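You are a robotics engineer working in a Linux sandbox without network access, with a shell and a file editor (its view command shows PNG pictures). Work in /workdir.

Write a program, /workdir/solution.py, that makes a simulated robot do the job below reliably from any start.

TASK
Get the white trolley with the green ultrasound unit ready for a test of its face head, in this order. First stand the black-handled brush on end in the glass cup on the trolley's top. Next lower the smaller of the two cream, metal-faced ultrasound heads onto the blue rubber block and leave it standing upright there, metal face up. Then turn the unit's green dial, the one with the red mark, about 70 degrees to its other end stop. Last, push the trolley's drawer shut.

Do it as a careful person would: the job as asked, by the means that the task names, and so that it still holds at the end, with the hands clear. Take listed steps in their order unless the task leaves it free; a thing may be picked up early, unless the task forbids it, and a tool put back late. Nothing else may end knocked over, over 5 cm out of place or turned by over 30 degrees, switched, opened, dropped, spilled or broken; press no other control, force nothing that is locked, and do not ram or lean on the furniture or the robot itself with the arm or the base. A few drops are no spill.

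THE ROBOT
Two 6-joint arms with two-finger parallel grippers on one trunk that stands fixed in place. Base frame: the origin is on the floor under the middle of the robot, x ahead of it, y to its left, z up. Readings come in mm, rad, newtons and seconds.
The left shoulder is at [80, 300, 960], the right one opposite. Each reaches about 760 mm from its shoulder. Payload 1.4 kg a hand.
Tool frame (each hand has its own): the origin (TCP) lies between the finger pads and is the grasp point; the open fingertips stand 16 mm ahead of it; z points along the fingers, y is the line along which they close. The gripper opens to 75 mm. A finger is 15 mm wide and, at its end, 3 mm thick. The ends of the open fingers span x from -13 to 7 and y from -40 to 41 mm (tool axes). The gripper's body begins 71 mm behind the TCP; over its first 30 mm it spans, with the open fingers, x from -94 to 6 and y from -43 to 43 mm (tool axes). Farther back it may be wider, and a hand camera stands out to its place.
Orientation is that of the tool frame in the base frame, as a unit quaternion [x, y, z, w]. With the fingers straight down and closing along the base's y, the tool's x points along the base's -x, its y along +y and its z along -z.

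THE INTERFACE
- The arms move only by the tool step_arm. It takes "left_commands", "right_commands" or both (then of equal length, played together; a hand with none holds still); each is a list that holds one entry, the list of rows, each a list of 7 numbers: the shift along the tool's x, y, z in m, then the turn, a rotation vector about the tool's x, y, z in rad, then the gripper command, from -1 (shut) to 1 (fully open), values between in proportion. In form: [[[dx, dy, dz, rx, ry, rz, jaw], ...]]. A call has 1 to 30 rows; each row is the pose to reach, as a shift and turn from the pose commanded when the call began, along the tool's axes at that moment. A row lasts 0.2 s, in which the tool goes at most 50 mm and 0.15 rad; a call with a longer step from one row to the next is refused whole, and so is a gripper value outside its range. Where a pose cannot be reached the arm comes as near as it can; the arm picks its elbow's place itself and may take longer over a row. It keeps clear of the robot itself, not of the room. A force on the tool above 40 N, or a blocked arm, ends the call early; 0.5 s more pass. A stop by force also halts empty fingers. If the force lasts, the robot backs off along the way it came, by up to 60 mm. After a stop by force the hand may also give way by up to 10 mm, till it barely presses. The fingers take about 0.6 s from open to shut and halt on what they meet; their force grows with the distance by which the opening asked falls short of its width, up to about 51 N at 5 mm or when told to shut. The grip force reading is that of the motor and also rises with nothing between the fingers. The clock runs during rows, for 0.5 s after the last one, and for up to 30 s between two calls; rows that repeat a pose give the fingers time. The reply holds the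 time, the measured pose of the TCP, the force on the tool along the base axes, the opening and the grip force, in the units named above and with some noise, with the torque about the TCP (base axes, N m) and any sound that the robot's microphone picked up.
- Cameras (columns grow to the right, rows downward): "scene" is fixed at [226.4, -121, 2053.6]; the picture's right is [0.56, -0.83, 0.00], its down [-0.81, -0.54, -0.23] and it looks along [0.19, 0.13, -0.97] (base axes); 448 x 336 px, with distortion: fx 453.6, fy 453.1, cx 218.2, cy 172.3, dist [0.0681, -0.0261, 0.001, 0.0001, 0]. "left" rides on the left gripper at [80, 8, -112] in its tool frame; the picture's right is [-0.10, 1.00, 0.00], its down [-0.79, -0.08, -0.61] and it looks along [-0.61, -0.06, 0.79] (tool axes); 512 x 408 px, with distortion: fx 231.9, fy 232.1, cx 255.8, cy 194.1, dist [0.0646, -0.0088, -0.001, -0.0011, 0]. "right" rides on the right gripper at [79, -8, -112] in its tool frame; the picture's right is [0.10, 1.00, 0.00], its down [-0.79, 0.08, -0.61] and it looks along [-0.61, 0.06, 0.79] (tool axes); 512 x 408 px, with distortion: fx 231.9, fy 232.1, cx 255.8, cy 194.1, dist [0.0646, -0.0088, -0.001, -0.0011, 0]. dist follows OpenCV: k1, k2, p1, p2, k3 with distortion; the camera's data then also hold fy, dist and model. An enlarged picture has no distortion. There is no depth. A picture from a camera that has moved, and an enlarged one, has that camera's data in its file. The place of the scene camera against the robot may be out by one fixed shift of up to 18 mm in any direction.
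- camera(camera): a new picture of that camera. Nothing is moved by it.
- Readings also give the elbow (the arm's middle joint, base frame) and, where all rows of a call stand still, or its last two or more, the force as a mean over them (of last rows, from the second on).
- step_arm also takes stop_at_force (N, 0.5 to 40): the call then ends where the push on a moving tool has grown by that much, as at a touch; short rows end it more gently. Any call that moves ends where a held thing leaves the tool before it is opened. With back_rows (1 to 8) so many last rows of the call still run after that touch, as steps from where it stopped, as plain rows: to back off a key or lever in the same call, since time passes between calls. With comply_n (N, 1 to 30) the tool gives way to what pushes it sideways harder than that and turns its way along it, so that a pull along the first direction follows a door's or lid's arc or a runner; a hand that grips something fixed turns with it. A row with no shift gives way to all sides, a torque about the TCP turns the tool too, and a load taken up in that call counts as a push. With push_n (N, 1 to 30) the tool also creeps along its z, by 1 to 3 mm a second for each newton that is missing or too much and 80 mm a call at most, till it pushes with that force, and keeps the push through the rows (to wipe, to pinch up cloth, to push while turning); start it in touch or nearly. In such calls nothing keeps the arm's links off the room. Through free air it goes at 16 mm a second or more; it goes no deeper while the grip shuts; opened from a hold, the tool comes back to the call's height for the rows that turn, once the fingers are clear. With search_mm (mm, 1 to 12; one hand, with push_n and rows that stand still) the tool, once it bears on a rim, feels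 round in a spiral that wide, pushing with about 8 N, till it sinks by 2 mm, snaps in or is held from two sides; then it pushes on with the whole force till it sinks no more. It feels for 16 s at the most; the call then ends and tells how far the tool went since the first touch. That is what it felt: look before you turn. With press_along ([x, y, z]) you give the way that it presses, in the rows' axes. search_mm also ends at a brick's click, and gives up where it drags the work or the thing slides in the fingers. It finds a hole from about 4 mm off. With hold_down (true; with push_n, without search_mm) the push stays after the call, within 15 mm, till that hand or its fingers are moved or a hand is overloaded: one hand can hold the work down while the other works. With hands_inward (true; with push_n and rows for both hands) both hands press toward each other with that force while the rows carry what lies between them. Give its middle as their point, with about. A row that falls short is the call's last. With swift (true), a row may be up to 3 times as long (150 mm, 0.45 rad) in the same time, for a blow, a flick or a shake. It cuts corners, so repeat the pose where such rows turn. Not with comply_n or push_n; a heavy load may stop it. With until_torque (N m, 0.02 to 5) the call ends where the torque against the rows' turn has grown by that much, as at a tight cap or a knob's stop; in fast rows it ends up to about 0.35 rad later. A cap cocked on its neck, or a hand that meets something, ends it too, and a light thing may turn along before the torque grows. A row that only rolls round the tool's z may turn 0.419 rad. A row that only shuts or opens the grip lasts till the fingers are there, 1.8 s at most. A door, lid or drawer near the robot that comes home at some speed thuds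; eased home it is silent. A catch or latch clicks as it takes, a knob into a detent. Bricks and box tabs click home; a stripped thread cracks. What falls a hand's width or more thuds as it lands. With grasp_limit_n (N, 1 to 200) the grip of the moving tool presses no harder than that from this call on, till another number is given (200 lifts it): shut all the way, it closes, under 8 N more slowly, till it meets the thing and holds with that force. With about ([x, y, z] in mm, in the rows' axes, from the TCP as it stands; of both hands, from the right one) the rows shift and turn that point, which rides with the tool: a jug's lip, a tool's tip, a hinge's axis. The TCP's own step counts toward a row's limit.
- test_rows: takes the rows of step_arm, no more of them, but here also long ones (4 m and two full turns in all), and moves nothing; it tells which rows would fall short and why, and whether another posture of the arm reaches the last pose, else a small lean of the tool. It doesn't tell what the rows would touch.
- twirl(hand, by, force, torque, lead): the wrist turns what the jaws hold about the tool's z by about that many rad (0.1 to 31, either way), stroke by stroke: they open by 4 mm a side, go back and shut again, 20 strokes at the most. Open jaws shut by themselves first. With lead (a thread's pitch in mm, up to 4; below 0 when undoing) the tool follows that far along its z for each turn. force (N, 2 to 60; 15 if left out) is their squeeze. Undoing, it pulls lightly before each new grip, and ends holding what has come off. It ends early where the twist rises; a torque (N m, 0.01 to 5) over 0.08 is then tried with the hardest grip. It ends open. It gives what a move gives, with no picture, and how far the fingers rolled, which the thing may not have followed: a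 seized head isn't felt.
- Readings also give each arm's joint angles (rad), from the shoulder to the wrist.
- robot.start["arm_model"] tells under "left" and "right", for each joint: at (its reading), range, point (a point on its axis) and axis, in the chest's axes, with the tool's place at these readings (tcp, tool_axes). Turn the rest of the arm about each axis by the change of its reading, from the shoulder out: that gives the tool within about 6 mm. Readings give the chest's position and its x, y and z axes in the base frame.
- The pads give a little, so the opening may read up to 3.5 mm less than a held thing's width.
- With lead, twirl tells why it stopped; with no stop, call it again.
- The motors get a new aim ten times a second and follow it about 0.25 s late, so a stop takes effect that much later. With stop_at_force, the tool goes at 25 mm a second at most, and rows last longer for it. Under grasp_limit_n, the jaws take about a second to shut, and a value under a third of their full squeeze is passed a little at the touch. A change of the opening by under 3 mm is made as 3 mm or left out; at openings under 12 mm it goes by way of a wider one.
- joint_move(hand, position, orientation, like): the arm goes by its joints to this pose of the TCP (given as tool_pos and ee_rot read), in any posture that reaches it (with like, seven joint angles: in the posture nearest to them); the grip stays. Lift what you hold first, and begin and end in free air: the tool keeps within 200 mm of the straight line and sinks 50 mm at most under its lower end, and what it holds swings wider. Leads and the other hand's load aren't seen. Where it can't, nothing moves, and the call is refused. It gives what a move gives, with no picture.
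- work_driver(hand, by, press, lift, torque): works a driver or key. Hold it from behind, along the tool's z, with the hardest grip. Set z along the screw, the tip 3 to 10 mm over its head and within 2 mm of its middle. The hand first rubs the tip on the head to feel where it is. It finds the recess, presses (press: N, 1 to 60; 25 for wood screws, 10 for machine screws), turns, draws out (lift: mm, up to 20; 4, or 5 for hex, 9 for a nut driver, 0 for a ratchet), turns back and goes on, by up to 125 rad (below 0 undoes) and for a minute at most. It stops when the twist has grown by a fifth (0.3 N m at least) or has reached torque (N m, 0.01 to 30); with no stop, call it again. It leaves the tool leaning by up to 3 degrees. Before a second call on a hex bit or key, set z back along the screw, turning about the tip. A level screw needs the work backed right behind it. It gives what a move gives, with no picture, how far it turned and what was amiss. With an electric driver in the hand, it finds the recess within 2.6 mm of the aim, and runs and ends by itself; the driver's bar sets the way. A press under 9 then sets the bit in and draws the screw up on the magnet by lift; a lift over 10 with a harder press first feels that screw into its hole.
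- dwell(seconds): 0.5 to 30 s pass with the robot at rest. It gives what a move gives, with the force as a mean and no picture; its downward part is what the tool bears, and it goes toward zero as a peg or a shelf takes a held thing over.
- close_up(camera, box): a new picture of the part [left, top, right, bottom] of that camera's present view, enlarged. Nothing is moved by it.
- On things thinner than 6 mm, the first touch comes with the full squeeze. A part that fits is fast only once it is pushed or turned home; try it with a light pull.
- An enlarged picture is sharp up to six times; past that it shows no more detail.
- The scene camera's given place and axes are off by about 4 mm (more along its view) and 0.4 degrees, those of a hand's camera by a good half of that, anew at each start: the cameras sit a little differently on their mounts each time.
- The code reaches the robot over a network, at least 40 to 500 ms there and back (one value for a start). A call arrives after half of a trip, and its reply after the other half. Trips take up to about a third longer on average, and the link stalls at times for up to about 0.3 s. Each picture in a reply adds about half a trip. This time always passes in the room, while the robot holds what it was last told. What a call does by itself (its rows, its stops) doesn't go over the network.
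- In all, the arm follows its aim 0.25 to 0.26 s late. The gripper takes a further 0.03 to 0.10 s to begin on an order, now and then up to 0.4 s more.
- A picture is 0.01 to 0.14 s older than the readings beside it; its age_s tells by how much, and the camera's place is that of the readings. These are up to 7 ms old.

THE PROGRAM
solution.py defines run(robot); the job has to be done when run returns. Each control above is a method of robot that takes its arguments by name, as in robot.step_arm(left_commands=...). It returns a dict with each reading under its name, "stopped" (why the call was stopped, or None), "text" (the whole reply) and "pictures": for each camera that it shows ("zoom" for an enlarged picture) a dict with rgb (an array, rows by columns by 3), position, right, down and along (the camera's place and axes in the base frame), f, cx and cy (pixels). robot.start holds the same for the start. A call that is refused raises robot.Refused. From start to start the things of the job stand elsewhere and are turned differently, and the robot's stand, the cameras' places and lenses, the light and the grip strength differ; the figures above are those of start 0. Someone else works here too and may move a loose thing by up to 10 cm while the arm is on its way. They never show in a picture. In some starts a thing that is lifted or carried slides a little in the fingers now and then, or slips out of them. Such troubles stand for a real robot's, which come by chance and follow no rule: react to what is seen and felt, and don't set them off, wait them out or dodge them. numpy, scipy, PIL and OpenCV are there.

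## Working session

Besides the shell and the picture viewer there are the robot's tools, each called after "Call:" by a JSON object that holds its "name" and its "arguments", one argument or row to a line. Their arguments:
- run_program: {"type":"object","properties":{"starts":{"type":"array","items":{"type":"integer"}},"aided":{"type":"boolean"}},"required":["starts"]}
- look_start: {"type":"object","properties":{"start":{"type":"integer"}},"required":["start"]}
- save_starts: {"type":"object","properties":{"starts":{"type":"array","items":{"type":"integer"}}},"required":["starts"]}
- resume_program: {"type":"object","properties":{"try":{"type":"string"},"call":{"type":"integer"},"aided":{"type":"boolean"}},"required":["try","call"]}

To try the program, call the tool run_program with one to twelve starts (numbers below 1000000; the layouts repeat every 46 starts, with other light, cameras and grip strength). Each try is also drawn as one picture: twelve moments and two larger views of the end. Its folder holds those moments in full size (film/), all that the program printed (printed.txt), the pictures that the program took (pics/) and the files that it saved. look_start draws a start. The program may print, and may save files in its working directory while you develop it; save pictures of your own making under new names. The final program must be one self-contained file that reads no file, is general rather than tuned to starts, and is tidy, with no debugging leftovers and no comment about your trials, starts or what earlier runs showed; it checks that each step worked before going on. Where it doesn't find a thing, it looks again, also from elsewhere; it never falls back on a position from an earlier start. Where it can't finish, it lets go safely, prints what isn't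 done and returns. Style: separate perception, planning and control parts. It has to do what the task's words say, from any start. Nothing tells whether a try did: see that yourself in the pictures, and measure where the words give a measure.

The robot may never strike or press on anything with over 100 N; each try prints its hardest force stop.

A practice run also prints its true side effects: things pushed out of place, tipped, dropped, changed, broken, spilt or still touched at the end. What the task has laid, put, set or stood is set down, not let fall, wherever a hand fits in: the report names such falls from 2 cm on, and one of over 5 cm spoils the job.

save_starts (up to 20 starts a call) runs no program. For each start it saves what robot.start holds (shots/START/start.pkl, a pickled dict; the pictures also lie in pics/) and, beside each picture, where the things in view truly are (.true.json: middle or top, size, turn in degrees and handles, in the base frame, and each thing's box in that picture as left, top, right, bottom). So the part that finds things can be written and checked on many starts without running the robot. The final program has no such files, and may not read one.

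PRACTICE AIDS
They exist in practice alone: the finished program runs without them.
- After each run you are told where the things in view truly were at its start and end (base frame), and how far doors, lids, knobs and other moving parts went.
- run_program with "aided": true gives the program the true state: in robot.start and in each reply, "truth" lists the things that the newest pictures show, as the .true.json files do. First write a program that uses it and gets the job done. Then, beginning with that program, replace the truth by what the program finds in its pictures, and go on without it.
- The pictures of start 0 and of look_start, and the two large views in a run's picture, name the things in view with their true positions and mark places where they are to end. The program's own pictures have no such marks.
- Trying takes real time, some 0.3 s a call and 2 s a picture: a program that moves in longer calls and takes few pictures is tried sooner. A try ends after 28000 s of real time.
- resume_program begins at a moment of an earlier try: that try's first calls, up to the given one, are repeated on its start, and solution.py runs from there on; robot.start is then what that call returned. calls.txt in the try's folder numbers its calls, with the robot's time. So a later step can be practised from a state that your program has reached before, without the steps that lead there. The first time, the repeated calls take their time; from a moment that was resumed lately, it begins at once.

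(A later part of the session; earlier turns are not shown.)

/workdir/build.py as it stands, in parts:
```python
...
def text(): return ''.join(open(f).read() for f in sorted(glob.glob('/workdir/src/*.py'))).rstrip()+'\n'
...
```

```bash
cd /workdir && ls runs/064_start2052 && cat runs/064_start2052/printed.txt && sed -n 1,140p runs/064_start2052/calls.txt | cut -c1-170
```

```text
calls.txt
film
film.png
pics
printed.txt
solution.py
Setback: the right arm was stopped: stopped in row 8 (right hand): the held thing left the tool; the commanded pose is now the measured one
Setback: the head has been moved
Setback: the head is not in the fingers
Setback: the head is not where it was
Setback: the head is not in the fingers
Setback: the head is out of reach
Setback: the head, as it was held, could not go onto the block
Setback: the head, as it was held, could not go onto the block
The job is done.
1 2.2 s step_arm
2 4.6 s step_arm
3 4.8 s close_up
4 8.4 s close_up
5 9.8 s joint_move
6 12.4 s step_arm
7 13.4 s joint_move
8 18.9 s step_arm
9 19.1 s close_up
10 24.9 s step_arm
11 25.2 s close_up
12 29.4 s step_arm
13 29.6 s close_up
14 36.5 s step_arm
15 39.5 s step_arm
16 39.8 s close_up
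17 45.0 s step_arm
18 45.3 s close_up
19 50.4 s step_arm
20 50.7 s close_up
21 62.8 s close_up
22 63.4 s close_up
23 63.8 s close_up
24 64.2 s close_up
25 64.8 s close_up
26 65.2 s close_up
27 65.6 s close_up
28 69.6 s step_arm
29 73.8 s step_arm
30 74.0 s close_up
31 77.0 s step_arm
32 78.3 s step_arm
33 78.5 s close_up
34 81.3 s step_arm
35 82.9 s step_arm
36 85.8 s step_arm
37 87.6 s step_arm
38 90.5 s step_arm
39 98.3 s step_arm
40 103.9 s step_arm
41 104.2 s close_up
42 104.6 s close_up
43 104.9 s close_up
44 112.0 s step_arm
45 113.6 s step_arm
46 116.7 s step_arm
47 116.9 s close_up
48 117.4 s close_up
49 117.8 s close_up
50 120.4 s close_up
51 120.7 s close_up
52 127.0 s step_arm
53 127.2 s close_up
54 127.6 s close_up
55 128.1 s close_up
56 131.8 s step_arm
57 136.4 s step_arm
58 136.6 s close_up
59 139.3 s step_arm
60 139.6 s close_up
61 142.4 s step_arm
62 144.6 s step_arm
63 147.9 s step_arm
64 150.2 s step_arm
65 150.4 s close_up
66 150.9 s close_up
67 151.3 s close_up
68 160.2 s joint_move
69 164.2 s step_arm
70 164.4 s close_up
71 164.7 s close_up
72 165.2 s close_up
73 178.5 s step_arm
74 185.8 s step_arm
75 186.0 s close_up
76 186.5 s close_up
77 187.2 s close_up
78 204.0 s step_arm
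79 207.5 s step_arm
80 207.7 s close_up
81 208.3 s close_up
82 208.8 s close_up
83 220.1 s step_arm
84 226.3 s step_arm
85 226.5 s close_up
86 227.2 s close_up
87 227.7 s close_up
88 242.5 s step_arm
89 245.7 s step_arm
90 245.9 s close_up
91 246.4 s close_up
92 246.9 s close_up
93 257.3 s step_arm
94 260.3 s step_arm
95 260.5 s close_up
96 260.9 s close_up
97 262.3 s close_up
98 262.6 s close_up
99 270.2 s step_arm
100 272.6 s step_arm
101 272.8 s close_up
102 273.9 s close_up
103 274.2 s close_up
104 278.7 s step_arm
105 278.9 s close_up
106 280.3 s close_up
107 280.7 s close_up
108 283.7 s step_arm
109 285.0 s step_arm
110 288.0 s step_arm
111 290.5 s step_arm
112 290.8 s close_up
113 291.2 s close_up
114 291.7 s close_up
115 305.7 s step_arm
116 307.3 s step_arm
117 313.5 s step_arm
118 313.8 s close_up
119 314.9 s close_up
120 315.4 s close_up
121 315.7 s close_up
122 319.1 s step_arm
123 319.4 s close_up
124 319.8 s close_up
125 320.2 s close_up
126 320.6 s close_up
127 333.4 s step_arm
128 336.6 s step_arm
129 336.8 s close_up
130 337.4 s close_up
131 337.9 s close_up
132 338.4 s close_up
133 347.5 s step_arm
134 350.3 s step_arm
135 350.5 s close_up
136 350.9 s close_up
137 355.5 s step_arm
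138 355.7 s close_up
139 357.0 s close_up
140 357.3 s close_up
```

View /workdir/runs/064_start2052/film.png

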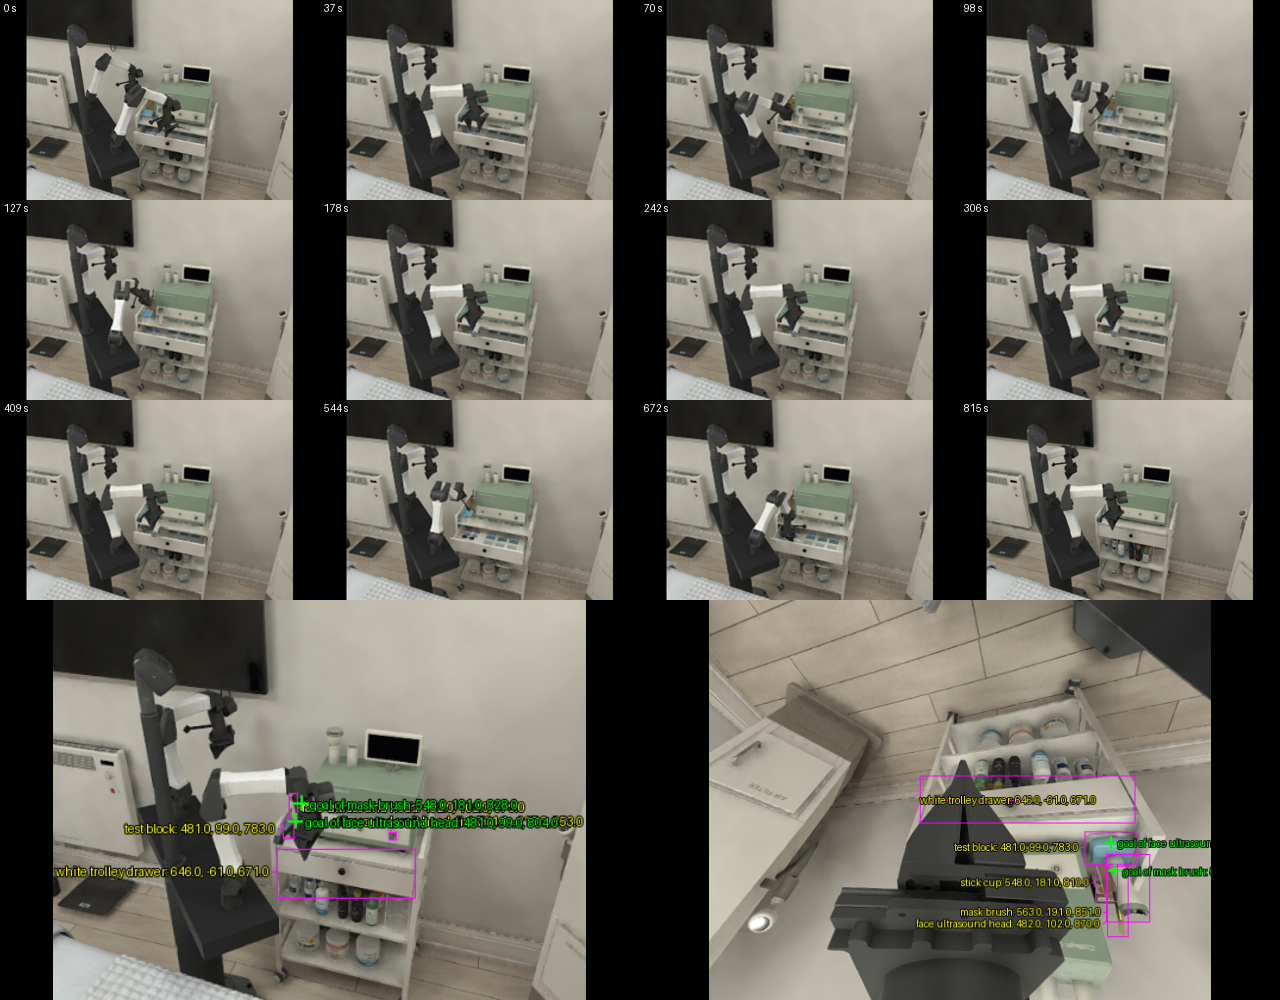

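```bash
cd /workdir && ls runs/064_start2052/pics | grep png | tr '\n' ' ' | cut -c1-3000; echo; sed -n 140,314p runs/064_start2052/calls.txt | grep -v close_up | tr '\n' ';' | cut -c1-3000; ls *.py | tr '\n' ' '
```

```text
000_left.png 000_right.png 000_scene.png 003_zoom.png 004_zoom.png 011_zoom.png 014_zoom.png 016_zoom.png 020_zoom.png 023_zoom.png 026_zoom.png 027_zoom.png 029_zoom.png 030_zoom.png 031_zoom.png 032_zoom.png 033_zoom.png 034_zoom.png 038_zoom.png 042_zoom.png 054_zoom.png 055_zoom.png 056_zoom.png 061_zoom.png 062_zoom.png 063_zoom.png 064_zoom.png 066_zoom.png 069_zoom.png 070_zoom.png 071_zoom.png 075_zoom.png 077_zoom.png 083_zoom.png 084_zoom.png 085_zoom.png 089_zoom.png 090_zoom.png 091_zoom.png 095_zoom.png 096_zoom.png 097_zoom.png 101_zoom.png 102_zoom.png 103_zoom.png 107_zoom.png 108_zoom.png 109_zoom.png 113_zoom.png 114_zoom.png 115_zoom.png 119_zoom.png 120_zoom.png 121_zoom.png 122_zoom.png 126_zoom.png 127_zoom.png 128_zoom.png 130_zoom.png 131_zoom.png 132_zoom.png 138_zoom.png 139_zoom.png 140_zoom.png 145_zoom.png 146_zoom.png 147_zoom.png 148_zoom.png 150_zoom.png 151_zoom.png 152_zoom.png 153_zoom.png 157_zoom.png 158_zoom.png 159_zoom.png 160_zoom.png 163_zoom.png 164_zoom.png 167_zoom.png 168_zoom.png 169_zoom.png 173_zoom.png 174_zoom.png 175_zoom.png 178_zoom.png 179_zoom.png 180_zoom.png 181_zoom.png 183_zoom.png 184_zoom.png 185_zoom.png 189_zoom.png 190_zoom.png 191_zoom.png 192_zoom.png 204_zoom.png 205_zoom.png 206_zoom.png 207_zoom.png 208_zoom.png 209_zoom.png 210_zoom.png 213_zoom.png 214_zoom.png 215_zoom.png 218_zoom.png 219_zoom.png 220_zoom.png 221_zoom.png 226_zoom.png 228_zoom.png 239_zoom.png 248_zoom.png 249_zoom.png 250_zoom.png 251_zoom.png 254_zoom.png 256_zoom.png 264_zoom.png 274_zoom.png 275_zoom.png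 276_zoom.png 277_zoom.png 280_zoom.png 282_zoom.png 290_zoom.png 295_zoom.png 296_zoom.png 297_zoom.png 301_zoom.png 302_zoom.png 305_zoom.png 306_zoom.png 307_zoom.png 308_zoom.png 309_zoom.png 315_zoom.png 322_zoom.png 323_zoom.png 324_zoom.png 325_zoom.png 326_zoom.png 327_zoom.png 328_zoom.png 330_zoom.png 331_zoom.png 332_zoom.png 339_zoom.png 341_zoom.png 342_zoom.png 343_zoom.png 344_zoom.png 345_zoom.png 346_zoom.png 348_zoom.png 349_zoom.png 350_zoom.png 351_zoom.png 352_zoom.png 353_zoom.png 

141 360.9 s step_arm;142 363.9 s step_arm;143 366.2 s step_arm;147 379.1 s step_arm;152 393.8 s step_arm;156 408.5 s step_arm;157 412.9 s step_arm;162 427.9 s step_arm;163 429.2 s step_arm;164 433.1 s step_arm;165 436.0 s step_arm;166 437.4 s step_arm;167 438.7 s step_arm;168 440.0 s step_arm;169 444.8 s step_arm;170 447.5 s step_arm;171 451.6 s step_arm;179 469.8 s step_arm;183 483.7 s step_arm;184 490.1 s step_arm;189 511.2 s step_arm;190 513.0 s step_arm;191 517.9 s step_arm;193 522.8 s step_arm;195 525.7 s step_arm;196 527.0 s step_arm;197 528.4 s step_arm;198 529.7 s step_arm;199 531.9 s step_arm;200 536.6 s step_arm;201 544.2 s step_arm;202 547.8 s step_arm;203 549.5 s step_arm;205 558.4 s step_arm;206 561.4 s step_arm;207 565.7 s step_arm;208 567.0 s step_arm;209 569.0 s step_arm;210 570.5 s step_arm;211 573.1 s step_arm;216 586.1 s step_arm;217 588.6 s step_arm;219 593.4 s step_arm;221 596.4 s step_arm;222 598.5 s step_arm;223 603.3 s step_arm;224 610.8 s step_arm;225 615.1 s step_arm;226 616.9 s step_arm;228 625.8 s step_arm;229 628.9 s step_arm;230 633.3 s step_arm;231 634.6 s step_arm;232 636.5 s step_arm;233 638.0 s step_arm;234 640.8 s step_arm;235 645.8 s step_arm;240 659.6 s step_arm;241 664.5 s step_arm;243 669.2 s step_arm;245 672.3 s step_arm;246 674.5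 s step_arm;247 679.4 s step_arm;248 687.0 s step_arm;249 693.5 s step_arm;250 695.2 s step_arm;252 698.3 s step_arm;253 700.1 s step_arm;254 701.5 s step_arm;255 704.9 s step_arm;259 711.3 s step_arm;260 713.7 s step_arm;263 719.0 s step_arm;264 721.9 s step_arm;270 728.9 s step_arm;271 730.2 s step_arm;272 736.0 s step_arm;273 738.2 s step_arm;274 739.5 s step_arm;276 742.8 s step_arm;277 745.3 s step_arm;278 751.1 s step_arm;279 752.6 s step_arm;280 755.1 s step_arm;288 763.4 s step_arm;292 768.3 s step_arm;293 774.7 s step_arm;294 780.5 s step_arm;295 782.9 s step_arm;296 785.2 s step_arm;297 790.4 s step_arm;305 800.0 s step_arm;312 809.3 s step_arm;313 813.0 s step_arm;314 814.8 s step_arm;
build.py core.py core_old.py dev_last.py e1.py e2.py e3.py e4.py e5.py e6.py e7.py e8.py ed.py fitbody.py good_v1.py good_v2.py good_v3.py harness.py inject.py kin.py plan0.py probe.py replay.py shorts.py show.py solution.py t1.py t10.py t11.py t12.py t13.py t14.py t15.py t16.py t16b.py t17.py t18.py t19.py t2.py t20.py t21.py t22.py t23.py t24.py t25.py t26.py t27.py t28.py t29.py t3.py t30.py t31.py t32.py t33.py t34.py t35.py t36.py t37.py t38.py t39.py t4.py t40.py t41.py t42.py t43.py t44.py t45.py t46.py t47.py t5.py t50.py t51.py t52.py t53.py t54.py t55.py t6.py t60.py t61.py t62.py t7.py t70.py t71.py t72.py t73.py t74.py t75.py t8.py t80.py t81.py t82.py t83.py t84.py t9.py tools.py vis0.py 
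```

```bash
cd /workdir && grep -n "^def \|^class \|    def " src/7_job.py
```

```text
16:class Job:
17:    def __init__(self, robot):
27:    def other(self, hand):
30:    def planner(self, hand, opening=None, other_at=None):
42:    def planners(self, opening):
45:    def margin(self, hand):
48:    def travel(self, hand, goal, pace=0.85):
57:    def rest(self, hand):
62:    def take_post(self, hand, targets, but=None, other_at=None, **wishes):
73:    def start_on(self, hand, plan, opening):
81:    def middle(self, name):
84:    def finder(self, name):
87:    def screens(self, but=None):
95:    def spot(self, name, views, lost=False, lenience=0.):
107:    def confirm(self, name, views):
118:    def locate(self, name):
137:    def glances(self, what, targets, span, hand, **wishes):
144:    def inspect(self, what, finder, targets, span, shown, fit, hand):
152:    def read_dial(self, hand):
159:    def read_drawer(self, hand):
170:    def find_trolley(self):
178:    def survey(self):
193:    def holder(self, name):
196:    def is_lost(self, name):
199:    def close_in(self, hand, name, pick, opening, gap):
218:    def grasp(self, hand, name, tools, opening):
229:    def check_hold(self, hand):
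233:    def review_hold(self, hand, views):
242:    def release(self, hand):
249:    def put_down(self, hand, tools):
257:    def put_back(self, hand):
265:    def has_arrived(self, name, hand):
276:    def pinch_brush(self, hand, pick):
288:    def brush_drags(self, tried):
293:    def drag_brush(self, tried):
311:    def take_brush(self):
334:    def stand_brush(self):
364:    def brush_stands(self, hand):
366:        def finder(views, rng):
379:    def take_head(self):
394:    def head_path(self, hand):
408:    def review_head(self, hand):
418:    def head_lean(self, hand):
423:    def lift_head(self):
440:    def set_head(self):
464:    def head_stands(self, hand):
465:        def finder(views, rng):
475:    def choose(self, what, plans):
482:    def twist_dial(self, hand, plan):
493:    def rub_dial(self, hand, plan, force):
502:    def turn_dial(self):
523:    def widen_drawer(self, trouble):
542:    def shut_drawer(self):
565:    def back_off(self):
576:    def clear_hands(self):
583:    def last_look(self):
589:    def persist(self, step):
605:def run(robot):
```

```bash
cd /workdir && cat src/7_job.py
```

```text
# ======================================================================================================================
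# The job
# ======================================================================================================================

STRIP = np.array([[-230, 200, 850], [-230, 100, 805], [-190, 10, 890], [-190, 10, 790]])
LEDGE = np.array([[-120, 20, 770], [0, 20, 770], [120, 20, 770], [230, 20, 770]])
UNDER_EDGE = LEDGE + (0, 60, 0)
Looks = namedtuple('Looks', 'finders shown fit glimpse middle')
LOOKS = {'head': Looks([find_head, find_fallen_head], (.3, .3, .45), (.78, .45, .53), np.inf, 90),
         'block': Looks([find_block], .55, .75, .55, 30),
         'cup': Looks([find_cup], (.75, .4, .7), (.72, 0, .58), .55, 60),
         'brush': Looks([find_lying_brush], (.25, .3, 0, .2), (.6, .35, 0, .5), .85, 100)}
HELD = {'brush': (BRUSH, (.3, 0, 0, .2), (.6, 0, 0, .5)), 'head': (HEAD, (.3, .2, .4), (.55, .3, .45))}


class Job:
    def __init__(self, robot):
        self.rng, readings = np.random.default_rng(0), dict(robot.start)
        self.hands = {side: Hand(robot, side, readings) for side in ('left', 'right')}
        self.eyes = Eyes(robot, self.hands, self.screens, self.rng)
        self.things, self.handled, self.drawer = {}, set(), None
        self.posts = {side: [] for side in self.hands}
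        self.delivered, self.bristles_down, self.dial_way = set(), False, None

    # ---- moving about

    def other(self, hand):
        return self.hands['left' if hand.side == 'right' else 'right']

    def planner(self, hand, opening=None, other_at=None):
        """A planner for things as they are, or with another opening, or with the other arm at other joint angles."""
        room, other = obstacles(self.things, self.drawer or 0), self.other(hand)
        if self.drawer is None:
            room['unseen'] = [[-280, 280, KNOB[Y] - DRAWER_TRAVEL, 0, 0, TOP - 20, 0]]
        if self.is_lost('head'):
            room['lost'] = [[-280, 280, -15, 260, TOP, TOP + HEAD_HEIGHT, 0]]
        planner = Planner(hand.arm, self.eyes.calibration, room,
                          (other.arm, other.joints() if other_at is None else other_at),
                          hand.width() if opening is None else opening)
        return planner.holding(*hand.hold[:2]) if hand.hold else planner

    def planners(self, opening):
        return [self.planner(hand, opening, self.other(hand).arm.rest) for hand in self.hands.values()]

    def margin(self, hand):
        return (55, 35, 25)[min(self.eyes.aligned[hand.side], 2)]

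    def travel(self, hand, goal, pace=0.85):
        hand.restate_aim()
        planner = self.planner(hand)
        for extra in (15, 0, -12) if hand.hold else (5, -3, -12):
            route = planner.route(hand.joints(), goal, self.margin(hand) + extra, self.rng)
            if route is not None:
                return hand.travel(route, pace)
        raise Setback(f'there is no way for the {hand.side} arm')

    def rest(self, hand):
        """Takes an empty hand out of the other's way."""
        if not hand.hold and np.abs(hand.joints() - hand.arm.rest).max() > 8 * DEG:
            self.travel(hand, hand.arm.rest)

    def take_post(self, hand, targets, but=None, other_at=None, **wishes):
        """Brings a hand to where its camera sees the targets, clear of where the other arm is or is going to be."""
        self.rest(self.other(hand))
        plan = plan_view(self.planner(hand, None, other_at), hand.joints(), np.array(targets, float),
                         np.r_[SOLIDS, self.screens(but)], self.margin(hand) + 5, self.posts[hand.side][-4:],
                         self.rng, **wishes)
        if plan:
            self.posts[hand.side].append(plan.joints[0])
            self.travel(hand, plan.joints[0])
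        return plan is not None

    def start_on(self, hand, plan, opening):
        """Brings a hand to the first pose of a plan."""
        self.rest(self.other(hand))
        hand.grip(opening)
        self.travel(hand, plan.joints[0])

    # ---- looking

    def middle(self, name):
        return carry(self.things[name], [(0, 0, LOOKS[name].middle)])[0]

    def finder(self, name):
        return LOOKS[name].finders[-1 if name in self.things and lies(self.things[name]) else 0]

    def screens(self, but=None):
        """Boxes round the known things, as they block the view."""
        sizes = {'head': (20, HEAD_HEIGHT), 'block': (42, BLOCK_HEIGHT), 'cup': (26, CUP_HEIGHT)}
        frames = self.things | {h.hold.name: h.tool() @ h.hold.pose for h in self.hands.values() if h.hold}
        boxes = [post(*frame[:3, 3], frame[Z, 3] + sizes[name][1], 0, sizes[name][0])[:6]
                 for name, frame in frames.items() if name != but and name in sizes and not lies(frame)]
        return np.reshape(boxes + list(drawer_walls(self.drawer) if self.drawer and but != 'drawer' else []), (-1, 6))

    def spot(self, name, views, lost=False, lenience=0.):
        """Notes where a thing is, if these views show it anywhere."""
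        looks, views = LOOKS[name], [view.behind(self.screens(name)) for view in views]
        if not views:
            return False
        finders = looks.finders if lost else [self.finder(name)]
        match = max((finder(views, self.rng) for finder in finders), key=lambda found: found.score)
        sure = match.sure(np.subtract(looks.shown, 0 if name in HELD else lenience), looks.fit)
        if sure:
            self.things[name] = match.pose
        return sure

    def confirm(self, name, views):
        """Whether these views show a thing close to its known place. A clear sight, unlike a glimpse, refines that."""
        looks, views = LOOKS[name], [view.behind(self.screens(name)) for view in views]
        match = self.finder(name)(views, self.rng, self.things[name]) if views else None
        if not match or length(carry(match.pose, [looks.middle * UP])[0] - self.middle(name)) > 16:
            return False
        if match.sure(looks.shown, looks.fit):
            self.things[name] = match.pose
            return True
        return match.shown[0] > .25 and match.fit[0] > looks.glimpse

    def locate(self, name):
        """Finds a thing afresh: where it was, else all over the trolley, from other places too if need be."""
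        areas = [np.r_[LEDGE, UNDER_EDGE], STRIP] if name == 'brush' else [STRIP, LEDGE]
        if name in self.handled:
            areas.insert(1, grid((-170, 0, 170), [-15 - self.drawer / 2], [TRAY]))
        near = [[self.middle(name)]] * 3 if name in self.things else []
        free = [hand for hand in self.hands.values() if not hand.hold]
        for attempt, targets in enumerate(near + [area for area in areas for _ in free] * 2):
            lost = attempt >= len(near)
            if attempt:
                self.take_post(free[attempt % len(free)], targets, name)
            views = self.eyes.views(np.mean(targets, 0), 400 if lost else 170)
            if self.spot(name, views, lost and bool(self.handled), min(0.1 * attempt, 0.4)):
                return self.things[name]
        if name not in self.handled:
            raise Trouble(f'the {name} was not found')
        self.widen_drawer(f'the {name} was not found')
        return self.locate(name)

    def glances(self, what, targets, span, hand, **wishes):
        """Yields views of the targets: from where the cameras are, then from one other place after another."""
        for attempt in range(7):
            if attempt:
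                self.take_post(hand if attempt % 2 else self.other(hand), targets, what, distance=(170, 350), **wishes)
            yield [view.behind(self.screens(what)) for view in self.eyes.views(np.mean(targets, 0), span)]

    def inspect(self, what, finder, targets, span, shown, fit, hand):
        """Matches a shape near the targets; None if no view shows it."""
        for attempt, views in enumerate(self.glances(what, targets, span, hand)):
            match = finder(views, self.rng) if views else None
            if match and match.sure(shown, np.multiply(fit, 1 if attempt < 5 else 0.9)):
                return match
        return None

    def read_dial(self, hand):
        for views in self.glances('dial', [DIAL], 40, hand, along=FRONT):
            angle = find_mark(views)
            if angle is not None:
                return angle
        raise Trouble("the dial's mark was not seen")

    def read_drawer(self, hand):
        """How far the drawer is out. Dark things below it can pass for its knob, so its known place is tried first."""
        for near in dict.fromkeys((self.drawer, None)):
            out = 160 if near is None else near
            match = self.inspect('drawer', lambda views, rng: find_drawer(views, rng, near),
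                                 KNOB + np.outer((out / 2, out), FRONT), 100 + out / 2, (.6, .3), (.7, .7), hand)
            if match:
                self.drawer = max(match.values[0], 0)
                return match.values[0]
        raise Trouble("the drawer's knob was not seen")

    def find_trolley(self):
        for withdraw in (Hand.rise, Hand.swing_out):
            for hand in self.hands.values():
                withdraw(hand)
            if self.eyes.find_trolley() or self.eyes.find_trolley():
                return
        raise Trouble('the trolley was not found')

    def survey(self):
        """Lets each arm learn its errors from several views of the trolley, and finds the things."""
        views = []
        for hand in self.hands.values():
            for targets in [np.r_[STRIP[2:], LEDGE], STRIP, LEDGE] * 2:
                if self.eyes.aligned[hand.side] < 3 and self.take_post(hand, targets, distance=(220, 520)):
                    views += self.eyes.views(targets.mean(0), 1000, [hand.side])
                    self.spot('head', views)
        for name in LOOKS:
            if not self.spot(name, views):
                self.locate(name)
        self.read_drawer(self.hands['right'])

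    # ---- holding

    def holder(self, name):
        return next((hand for hand in self.hands.values() if hand.hold and hand.hold.name == name), None)

    def is_lost(self, name):
        return name not in self.things and not self.holder(name)

    def close_in(self, hand, name, pick, opening, gap):
        """Comes up to a thing in two stages, looking at it anew from each; returns the path to where it now is."""
        planned, tools = self.things[name], pick.tools
        body = carry(planned, BALLS[name][:, :3])
        self.start_on(hand, pick, opening)
        self.handled.add(name)
        self.delivered.discard(name)
        for stage in range(2):
            if stage:
                hand.line(pose(place=gap * unit(tools[0, :3, 3] - tools[-1, :3, 3])) @ tools[-1], 0.35, 3)
            cameras = [hand.side], [self.other(hand).side, 'scene']
            if not any(self.confirm(name, self.eyes.views(self.middle(name), 170, names)) for names in cameras):
                raise Setback(f'the {name} is not where it was')
            change = self.things[name] @ inverse(planned)
            if length(carry(change, body) - body).max() > 12:
                raise Setback(f'the {name} has been moved')
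            tools = change @ pick.tools
        return tools

    def grasp(self, hand, name, tools, opening):
        """Shuts the fingers at the end of a path. A thing that lay on its side is drawn clear of edges and lifted."""
        hand.grip(0, 35)
        frame = self.things.pop(name)
        held = inverse(tools[-1]) @ frame
        hand.hold = Hold(name, held, opening, tools, held)
        self.check_hold(hand)
        if lies(frame):
            hand.line(shift(y=-overhang(name, frame)) @ [shift(z=6) @ tools[-1], tools[0]], 0.3)
            self.check_hold(hand)

    def check_hold(self, hand):
        if not hand.has_hold():
            raise Setback(f'the {hand.hold.name} is not in the fingers')

    def review_hold(self, hand, views):
        """Notes how the held thing now lies in the fingers, if the views show it."""
        self.check_hold(hand)
        shape, shown, fit = HELD[hand.hold.name]
        views = [view.behind(self.screens(hand.hold.name)) for view in views]
        match = find_held(views, shape, hand.tool(), hand.hold.pose, self.rng) if views else None
        if match and match.sure(shown, fit):
            hand.hold = hand.hold._replace(pose=inverse(hand.tool()) @ match.pose)

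    def release(self, hand):
        """Opens the fingers and draws them back."""
        name, held, opening = hand.hold[:3]
        self.things[name], hand.hold = hand.tool() @ held, None
        hand.grip(opening)
        hand.retreat(60 if name == 'brush' else 75)

    def put_down(self, hand, tools):
        """Sets the held thing down along a path like the one for picking it up."""
        self.rest(self.other(hand))
        self.travel(hand, self.planner(hand).joints(tools[0])[0], 0.5)
        hand.line(shift(z=12) @ tools[-1], 0.3, 3)
        hand.line(shift(z=-4) @ tools[-1], 0.15)
        self.release(hand)

    def put_back(self, hand):
        """Returns the held thing to where it was taken, allowing for its shift in the fingers if the arm can."""
        name, held, opening, path, first = hand.hold
        self.delivered.discard(name)
        adjusted = self.planner(hand, opening).without(name).best(
            (path @ first @ inverse(held))[None], 0, 0, 20, ('board', 'drawer', 'tray', 'block'))
        self.put_down(hand, adjusted.tools if adjusted else path)

    def has_arrived(self, name, hand):
        """Whether a thing that left the fingers at or near its goal stands there; if not, it counts as lost."""
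        if self.holder(name) or name not in self.delivered:
            return False
        if not (self.brush_stands if name == 'brush' else self.head_stands)(hand):
            self.delivered.discard(name)
            self.things.pop(name, None)
        return name in self.delivered

    # ---- the brush

    def pinch_brush(self, hand, pick):
        """The fingertips feel for the board twice, wide and then nearly shut, so that they close below the middle.

        A leaning hand aims a little beyond the brush, so that its higher finger comes down behind it."""
        tools = self.close_in(hand, 'brush', pick, BRUSH_OPENING, 18)
        low = shift(*6 * tools[-1, Z, Y] * tools[-1, :2, Y], -2) @ tools[-1]
        hand.line(low, 0.15)
        hand.grip(15)
        hand.line(low, 0.15, force=-3 * UP)
        self.things['brush'] = squared(self.things['brush'], tools[-1])
        self.grasp(hand, 'brush', tools, BRUSH_OPENING)

    def brush_drags(self, tried):
        brush = self.things['brush']
        return [cheapest([plan_brush_drag(planner, brush, tried), plan_brush_fish(planner, brush, tried)])
                for planner in self.planners(0)]

    def drag_brush(self, tried):
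        """Draws the brush away from the unit under shut fingertips; returns where they came down on it."""
        for looked in (False, True):
< truncated lines 296-315 >
...  brush = self.locate('brush')
            scene = self.planners(BRUSH_OPENING), brush, self.things['cup']
            upright, upended, shifted = plan_brush(*scene, False), None, None
            if not upright or upright.cost > 6:
                upended, shifted = plan_brush(*scene, True), attempt < 6 and plan_brush_shift(*scene)
            move = cheapest([upright, upended, shifted])
            cramped = move and (move is upended or move.pick.cost > 12) and self.middle('brush')[Y] > 35
            if not move and in_drawer(brush):
                self.widen_drawer('the brush is out of reach')
            elif not move or cramped and attempt < 4 and any(self.brush_drags(tried)):
                tried.append(self.drag_brush(tried))
            else:
                hand, self.bristles_down = self.hands[move.side], move is upended
                self.pinch_brush(hand, move.pick)
                if move is not shifted:
                    return hand
                self.put_down(hand, move.place.tools)
        raise Trouble('the brush could not be brought within reach')

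    def stand_brush(self):
        if self.has_arrived('brush', self.hands['left']):
            return
        hand = self.holder('brush') or self.take_brush()
        for _ in range(5):
            place = plan_brush_place(self.planner(hand, BRUSH_OPENING, self.other(hand).arm.rest), self.things['cup'],
                                     hand.hold.pose, self.bristles_down, hand.joints())
            if not place:
                self.put_back(hand)
                raise Setback('the brush, as it was held, could not go into the cup')
            end = hand.hold.pose @ brush_end(self.bristles_down)
            off = length((hand.tool() @ end - place.tools[0] @ end)[:3, 3])
            if off < 12 and np.abs(hand.joints() - place.joints[0]).max() < 0.4:
                break
            self.rest(self.other(hand))
            self.travel(hand, place.joints[0], 0.5)
            views = self.eyes.views(self.middle('cup') + 70 * UP, 190)
            self.review_hold(hand, views + self.eyes.views(hand.tool()[:3, 3], 150, [hand.side]))
            if not self.confirm('cup', views):
                self.locate('cup')
        else:
            raise Setback('the brush could not be brought over the cup')
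        self.rest(self.other(hand))
        self.delivered.add('brush')
        hand.line(place.tools[[0, -2]], 0.25, 3)
        self.check_hold(hand)
        self.release(hand)
        if not self.has_arrived('brush', hand):
            raise Setback('the brush is not standing in the cup')

    def brush_stands(self, hand):
        """Bristles down, the ferrule is inside the amber glass, where its colour doesn't tell."""
        def finder(views, rng):
            match = find_standing_brush(views, self.things['cup'], self.bristles_down, rng)
            return match if match.score > 900 else None

        gold = 0 if self.bristles_down else .5
        match = self.inspect('cup', finder, [self.middle('cup') + 60 * UP], 150, (.2, gold, 0, .2),
                             (.25 if gold else .4, gold, 0, .58), hand)
        if match:
            self.things['brush'] = match.pose
        return match is not None

    # ---- the head

    def take_head(self):
        head = self.locate('head')
        opening = NECK_OPENING if lies(head) else HEAD_OPENING
        move = plan_head(self.planners(opening), head, self.things['block'])
        if not move and in_drawer(head):
            self.widen_drawer('the head is out of reach')
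            return self.take_head()
        if not move:
            raise Setback('the head is out of reach')
        hand = self.hands[move.side]
        tools = self.close_in(hand, 'head', move.pick, opening, 42)
        hand.line(tools[-1], 0.25, 2.5)
        self.grasp(hand, 'head', tools, opening)
        return hand

    def head_path(self, hand):
        """The held head's way onto the block. If none sets out from where it is, it is brought over the block first."""
        held, opening = hand.hold.pose, hand.hold.opening
        planner, head, block = self.planner(hand, opening), hand.tool() @ held, self.things['block']
        place = None if lies(head) else plan_head_carry(planner, head, block, held)
        if not place:
            self.rest(self.other(hand))
            place = plan_head_place(self.planner(hand, opening), block, held, hand.joints())
            if not place:
                self.put_back(hand)
                raise Setback('the head, as it was held, could not go onto the block')
            self.travel(hand, place.joints[0], 0.4)
        return place

    def review_head(self, hand):
        """Looks at the block and the held head; returns how far the head is off and how much it leans."""
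        middle = self.middle('block') + 90 * UP
        views = self.eyes.views(middle, 130, [self.other(hand).side]) + self.eyes.views(middle, 170, [hand.side])
        self.review_hold(hand, views)
        if not self.confirm('block', views):
            self.locate('block')
        head = hand.tool() @ hand.hold.pose
        return length((head - self.things['block'])[:2, 3]), np.arccos(min(head[Z, Z], 1))

    def head_lean(self, hand):
        """Looks at the held head with that hand's own camera; returns how much it leans."""
        self.review_hold(hand, self.eyes.views(carry(hand.tool() @ hand.hold.pose, [NECK * UP])[0], 170, [hand.side]))
        return np.arccos(min((hand.tool() @ hand.hold.pose)[Z, Z], 1))

    def lift_head(self):
        """Takes the head and lifts it. If it has then slid to the fingertips, it is stood back and taken afresh."""
        for last in (False, False, True):
            hand = self.holder('head') or self.take_head()
            hand.line(self.head_path(hand).tools[1], 0.25)
            self.head_lean(hand)
            stood = hand.hold.pick_path[-1] @ hand.hold.first_pose
            if last or lies(stood) or not hangs_by_tips(hand.hold.pose):
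                return hand
            down = stood @ inverse(hand.hold.pose)
            if length((down - hand.tool())[:2, 3]) > 35:
                return hand
            hand.line(shift(z=12) @ down, 0.2, 2.5)
            hand.set_down(down)
            if self.head_lean(hand) < 3.5 * DEG:
                self.release(hand)

    def set_head(self):
        if self.has_arrived('head', self.hands['left']):
            return
        hand = self.lift_head()
        for first in (True, False, False, False, False, False):
            place = self.head_path(hand)
            hand.line(place.tools[1], 0.25, 4)
            self.delivered.add('head')
            hand.line(place.tools[2 if first else 3:4], 0.3, 2.5)
            if first:
                self.take_post(self.other(hand), self.middle('block') + np.outer((0, 70, 150), UP), 'head',
                               place.joints[3:], along=hand.tool()[:3, Y])
            off, lean = self.review_head(hand)
            if off < 10 and lean < 2.5 * DEG:
                hand.set_down(shift(z=TOP + BLOCK_HEIGHT - (hand.tool() @ hand.hold.pose)[Z, 3]) @ hand.tool())
                off, lean = self.review_head(hand)
                if off < 18 and lean < 3.5 * DEG:
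                    break
        else:
            raise Setback('the head could not be brought upright over the block')
        self.release(hand)
        if not self.has_arrived('head', hand):
            raise Setback('the head is not standing on the block')

    def head_stands(self, hand):
        def finder(views, rng):
            return find_head(views, rng, z=TOP + BLOCK_HEIGHT)

        match = self.inspect('head', finder, [self.middle('block') + 100 * UP], 150, *LOOKS['head'][1:3], hand)
        if match:
            self.things['head'] = match.pose
        return match is not None and length((match.pose - self.things['block'])[:2, 3]) < 32

    # ---- the dial and the drawer

    def choose(self, what, plans):
        """The cheapest of the two arms' plans, and that arm."""
        options = [(plan, hand) for plan, hand in zip(plans, self.hands.values()) if plan]
        if not options:
            raise Trouble(f'the {what} is out of reach')
        return min(options, key=lambda option: option[0].cost)

    def twist_dial(self, hand, plan):
        self.start_on(hand, plan, DIAL_OPENING)
        hand.line(plan.tools[1] @ shift(z=-22), 0.3, 3)
        self.eyes.views(DIAL, 1000, [hand.side])
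        hand.line(plan.tools[1], 0.15, 2.5)
        if not WIDTHS['dial'][0] < hand.grip(0, 25) < WIDTHS['dial'][1]:
            raise Setback('the dial is not in the fingers')
        hand.line(plan.tools[2:-1], 0.5)
        hand.grip(DIAL_OPENING)
        hand.line(plan.tools[-1], 0.25)

    def rub_dial(self, hand, plan, force):
        """Rolls the dial under the edge of a finger that bears down on it with that force."""
        self.start_on(hand, plan, RUB_OPENING)
        hand.line(plan.tools[1], 0.15, 2)
        hand.line(plan.tools[2], 0.1)
        hand.line(hand.tool(), 0.25, force=-force * UP)
        hand.line(plan.tools[3], 0.1, force=force * (unit(plan.tools[3, :3, 3] - plan.tools[2, :3, 3]) / 2 - UP))
        hand.line(plan.tools[4:], 0.2)

    def turn_dial(self):
        """The mark sweeps evenly about upright. It is stroked across until the dial clicks or goes no further."""
        angle, stalls, force = self.read_dial(self.hands['right']), 0, 6
        way = self.dial_way = self.dial_way or -np.sign(angle)
        for _ in range(9):
            stroke = np.clip(DIAL_SWEEP / 2 - way * angle, 0, DIAL_SWEEP - 6 * DEG) + 20 * DEG
            twists = [plan_dial(planner, way * stroke) for planner in self.planners(DIAL_OPENING)]
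            plans = twists if any(twists) else [plan_dial_rub(planner, way) for planner in self.planners(RUB_OPENING)]
            plan, hand = self.choose('dial', plans)
            clicks = hand.clicks
            if any(twists):
                self.twist_dial(hand, plan)
            else:
                self.rub_dial(hand, plan, force)
            before, angle = angle, self.read_dial(hand)
            stalls = stalls + 1 if way * (angle - before) < 6 * DEG else 0
            force = min(force + 3 * stalls, 15)
            if way * angle > DIAL_SWEEP / 2 - 12 * DEG and (hand.clicks > clicks or stalls > 1):
                return
        raise Trouble('the dial does not go to its other stop')

    def widen_drawer(self, trouble):
        """Pulls the drawer further out, to get at what has fallen into it; if it is out already, that is trouble."""
        more = min(WIDE_OPEN - self.drawer, 55)
        if more < 20:
            raise Trouble(trouble)
        plan, hand = self.choose('drawer', [plan_drawer_pull(p, self.drawer, more) for p in self.planners(0)])
        self.start_on(hand, plan, 0)
        hand.line(plan.tools[2], 0.25, 3)
        for extra in (4, 20, 40):
            hand.line(shift(y=-extra) @ plan.tools[3], 0.2)
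            if hand.tool()[Y, 3] < plan.tools[3][Y, 3] + 10:
                break
        hand.line(shift(y=hand.tool()[Y, 3] + 20 - plan.tools[4][Y, 3]) @ plan.tools[4:], 0.25)
        before, self.drawer = self.drawer, self.drawer + more
        moved = shift(y=before - self.read_drawer(hand))
        self.things.update({name: moved @ frame for name, frame in self.things.items() if in_drawer(frame)})
        if self.drawer < before + 10:
            raise Setback('the drawer did not come out')

    def shut_drawer(self):
        """Pushes ever harder until the catch clicks, and then looks from afar."""
        out = self.read_drawer(self.hands['right'])
        if out < 6:
            return
        self.drawer = 0.
        planners, self.drawer = self.planners(0), out
        plan, hand = self.choose('drawer', [plan_drawer(planner, out) for planner in planners])
        self.start_on(hand, plan, 0)
        clicks = hand.clicks
        for beyond in (-15, 6, 16, 28, 42, 58):
            hand.line(shift(y=beyond) @ plan.tools[-1], 0.25 if beyond < 0 else 0.12)
            self.drawer = max(plan.tools[-1][Y, 3] - hand.tool()[Y, 3], 0)
            if hand.clicks > clicks or hand.force() > 30:
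                break
        felt_home = hand.clicks > clicks or self.drawer < 3
        hand.line(shift(y=-50 - self.drawer) @ plan.tools[-1], 0.3)
        self.rest(hand)
        if self.read_drawer(hand) > (15 if felt_home else 6):
            raise Setback('the drawer is not shut')

    # ---- after a setback, and at the end

    def back_off(self):
        """Draws back fingers that, given time to shut, hold nothing of use; they let go of anything else first."""
        for hand in self.hands.values():
            if hand.has_hold():
                hand.grip(0)
            if hand.opening < BRUSH_OPENING and not hand.has_hold():
                hand.hold = None
                if hand.width() > 1.5:
                    hand.grip(min(hand.width() + BRUSH_OPENING, OPEN))
                hand.retreat(50)

    def clear_hands(self):
        for hand in self.hands.values():
            if hand.hold:
                self.put_back(hand)
        for hand in self.hands.values():
            self.rest(hand)

    def last_look(self):
        """Checks that the later steps have left the brush and the head standing."""
        for name, stands in (('brush', self.brush_stands), ('head', self.head_stands)):
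            if not stands(self.hands['left']):
                raise Trouble(f'the {name} is no longer seen standing in its place')

    def persist(self, step):
        """Carries out a step, trying again after setbacks; if one comes twice running, from the very start."""
        setbacks = []
        for attempt in range(10):
            try:
                if attempt:
                    self.back_off()
                if attempt > 1 and setbacks[-1] == setbacks[-2]:
                    self.clear_hands()
                return step()
            except Setback as setback:
                setbacks.append(str(setback))
                print(f'Setback: {setback}')
        raise Trouble('no attempt worked')


def run(robot):
    job, failures = Job(robot), (Trouble, Setback, robot.Refused)
    steps = [('stand the brush in the cup', job.stand_brush), ('set the face head on the block', job.set_head),
             ('turn the dial', job.turn_dial), ('shut the drawer', job.shut_drawer),
             ('see that it all still holds', job.last_look)]
    try:
        job.find_trolley()
        job.persist(job.survey)
        while steps:
            job.persist(steps[0][1])
            steps.pop(0)
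        print('The job is done.')
    except failures as trouble:
        print(f'Stopped: {trouble}. Not done:', '; '.join(name for name, _ in steps))
    try:
        if job.eyes.calibration:
            job.back_off()
            job.persist(job.clear_hands)
    except failures as trouble:
        print(f'The hands could not be cleared: {trouble}')
```

```bash
cd /workdir && cat > mont.py <<'EOF'
import sys
from PIL import Image, ImageDraw
d=sys.argv[1]; out=sys.argv[2]; ids=sys.argv[3:]
W,H=400,320; cols=4
rows=(len(ids)+cols-1)//cols
M=Image.new('RGB',(W*cols,H*rows))
for k,i in enumerate(ids):
    im=Image.open(f'{d}/pics/{int(i):03d}_zoom.png').convert('RGB'); im.thumbnail((W,H))
    ImageDraw.Draw(im).text((3,3),i,fill=(255,255,0))
    M.paste(im,((k%cols)*W,(k//cols)*H))
M.save(out)
EOF
python mont.py runs/064_start2052 /tmp/m1.png 3 4 11 38 54 55 56 61 62 63 64 66 69 70 71 75
```

```text
(no output)
```

View /tmp/m1.png

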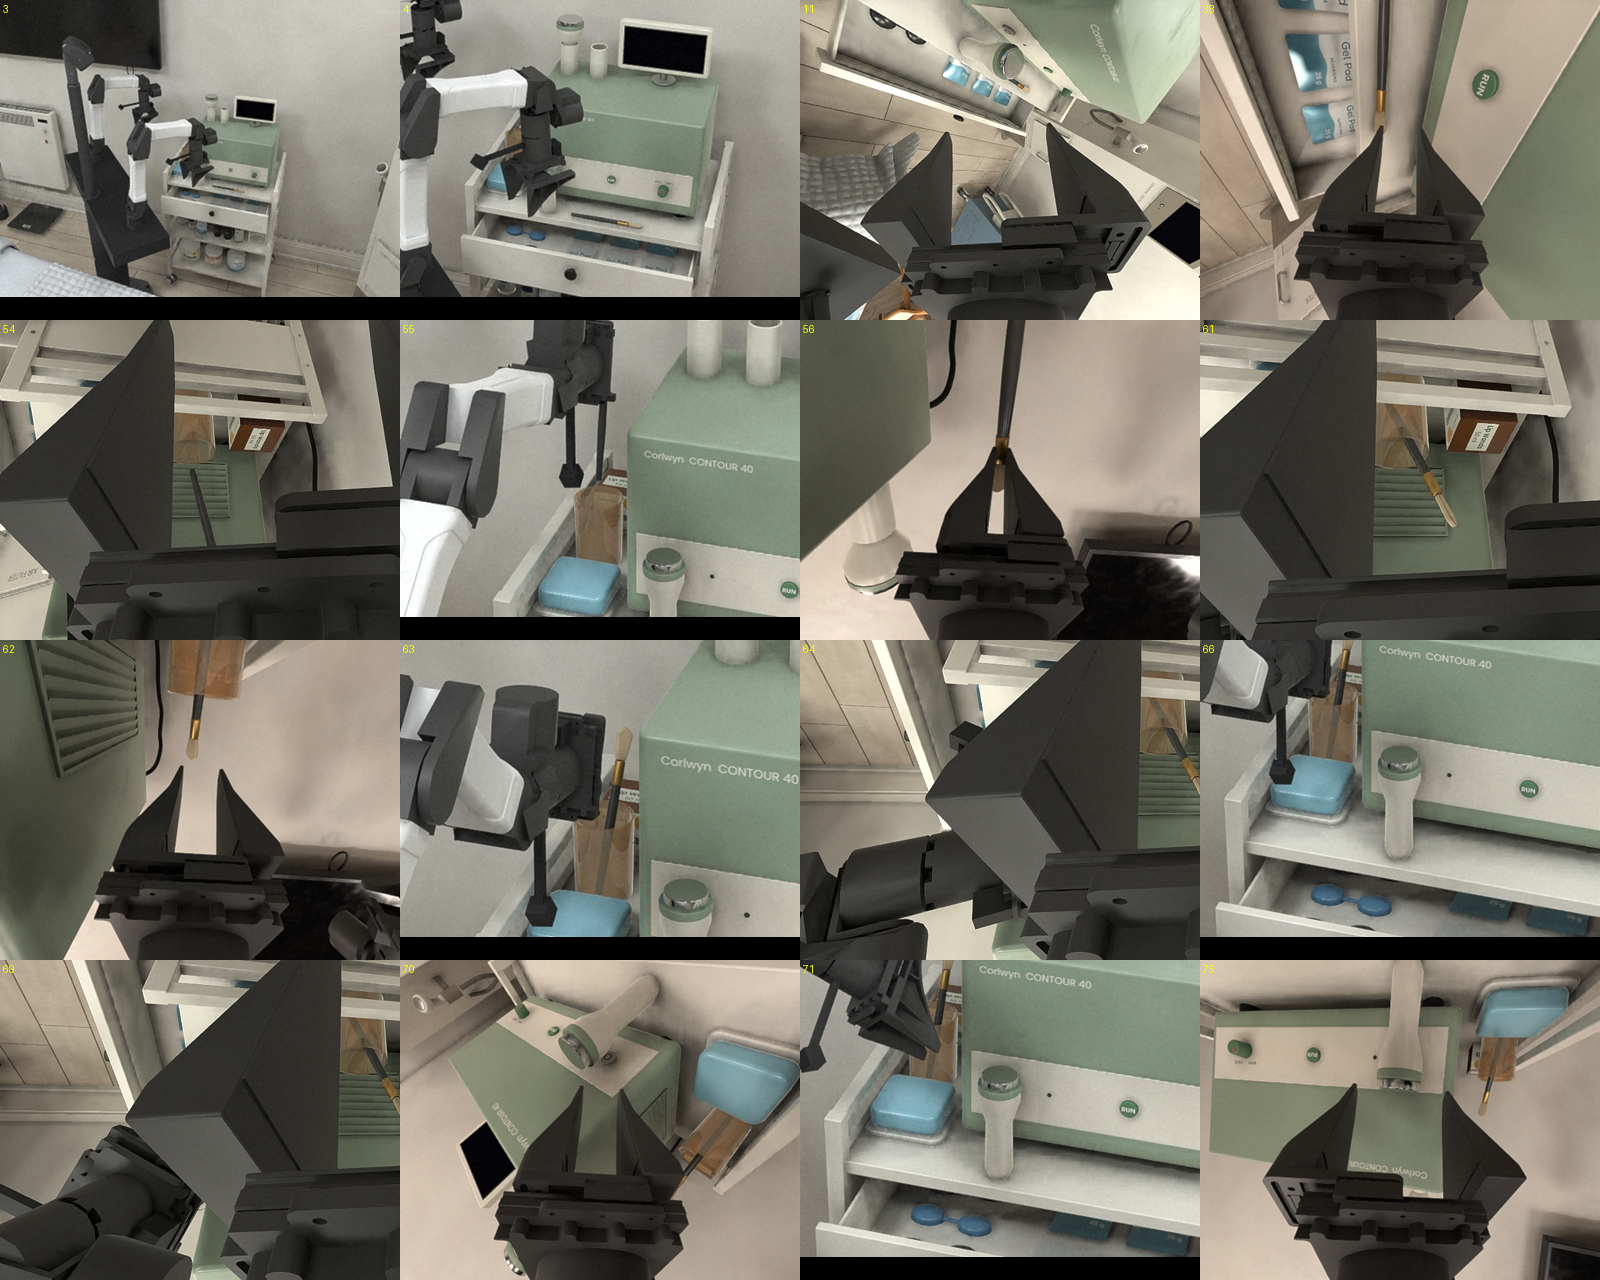

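```bash
cd /workdir && python mont.py runs/064_start2052 /tmp/m1.png 77 83 84 85 91 97 103 115 121 127 131 132 139 147 159 168
```

```text
(no output)
```

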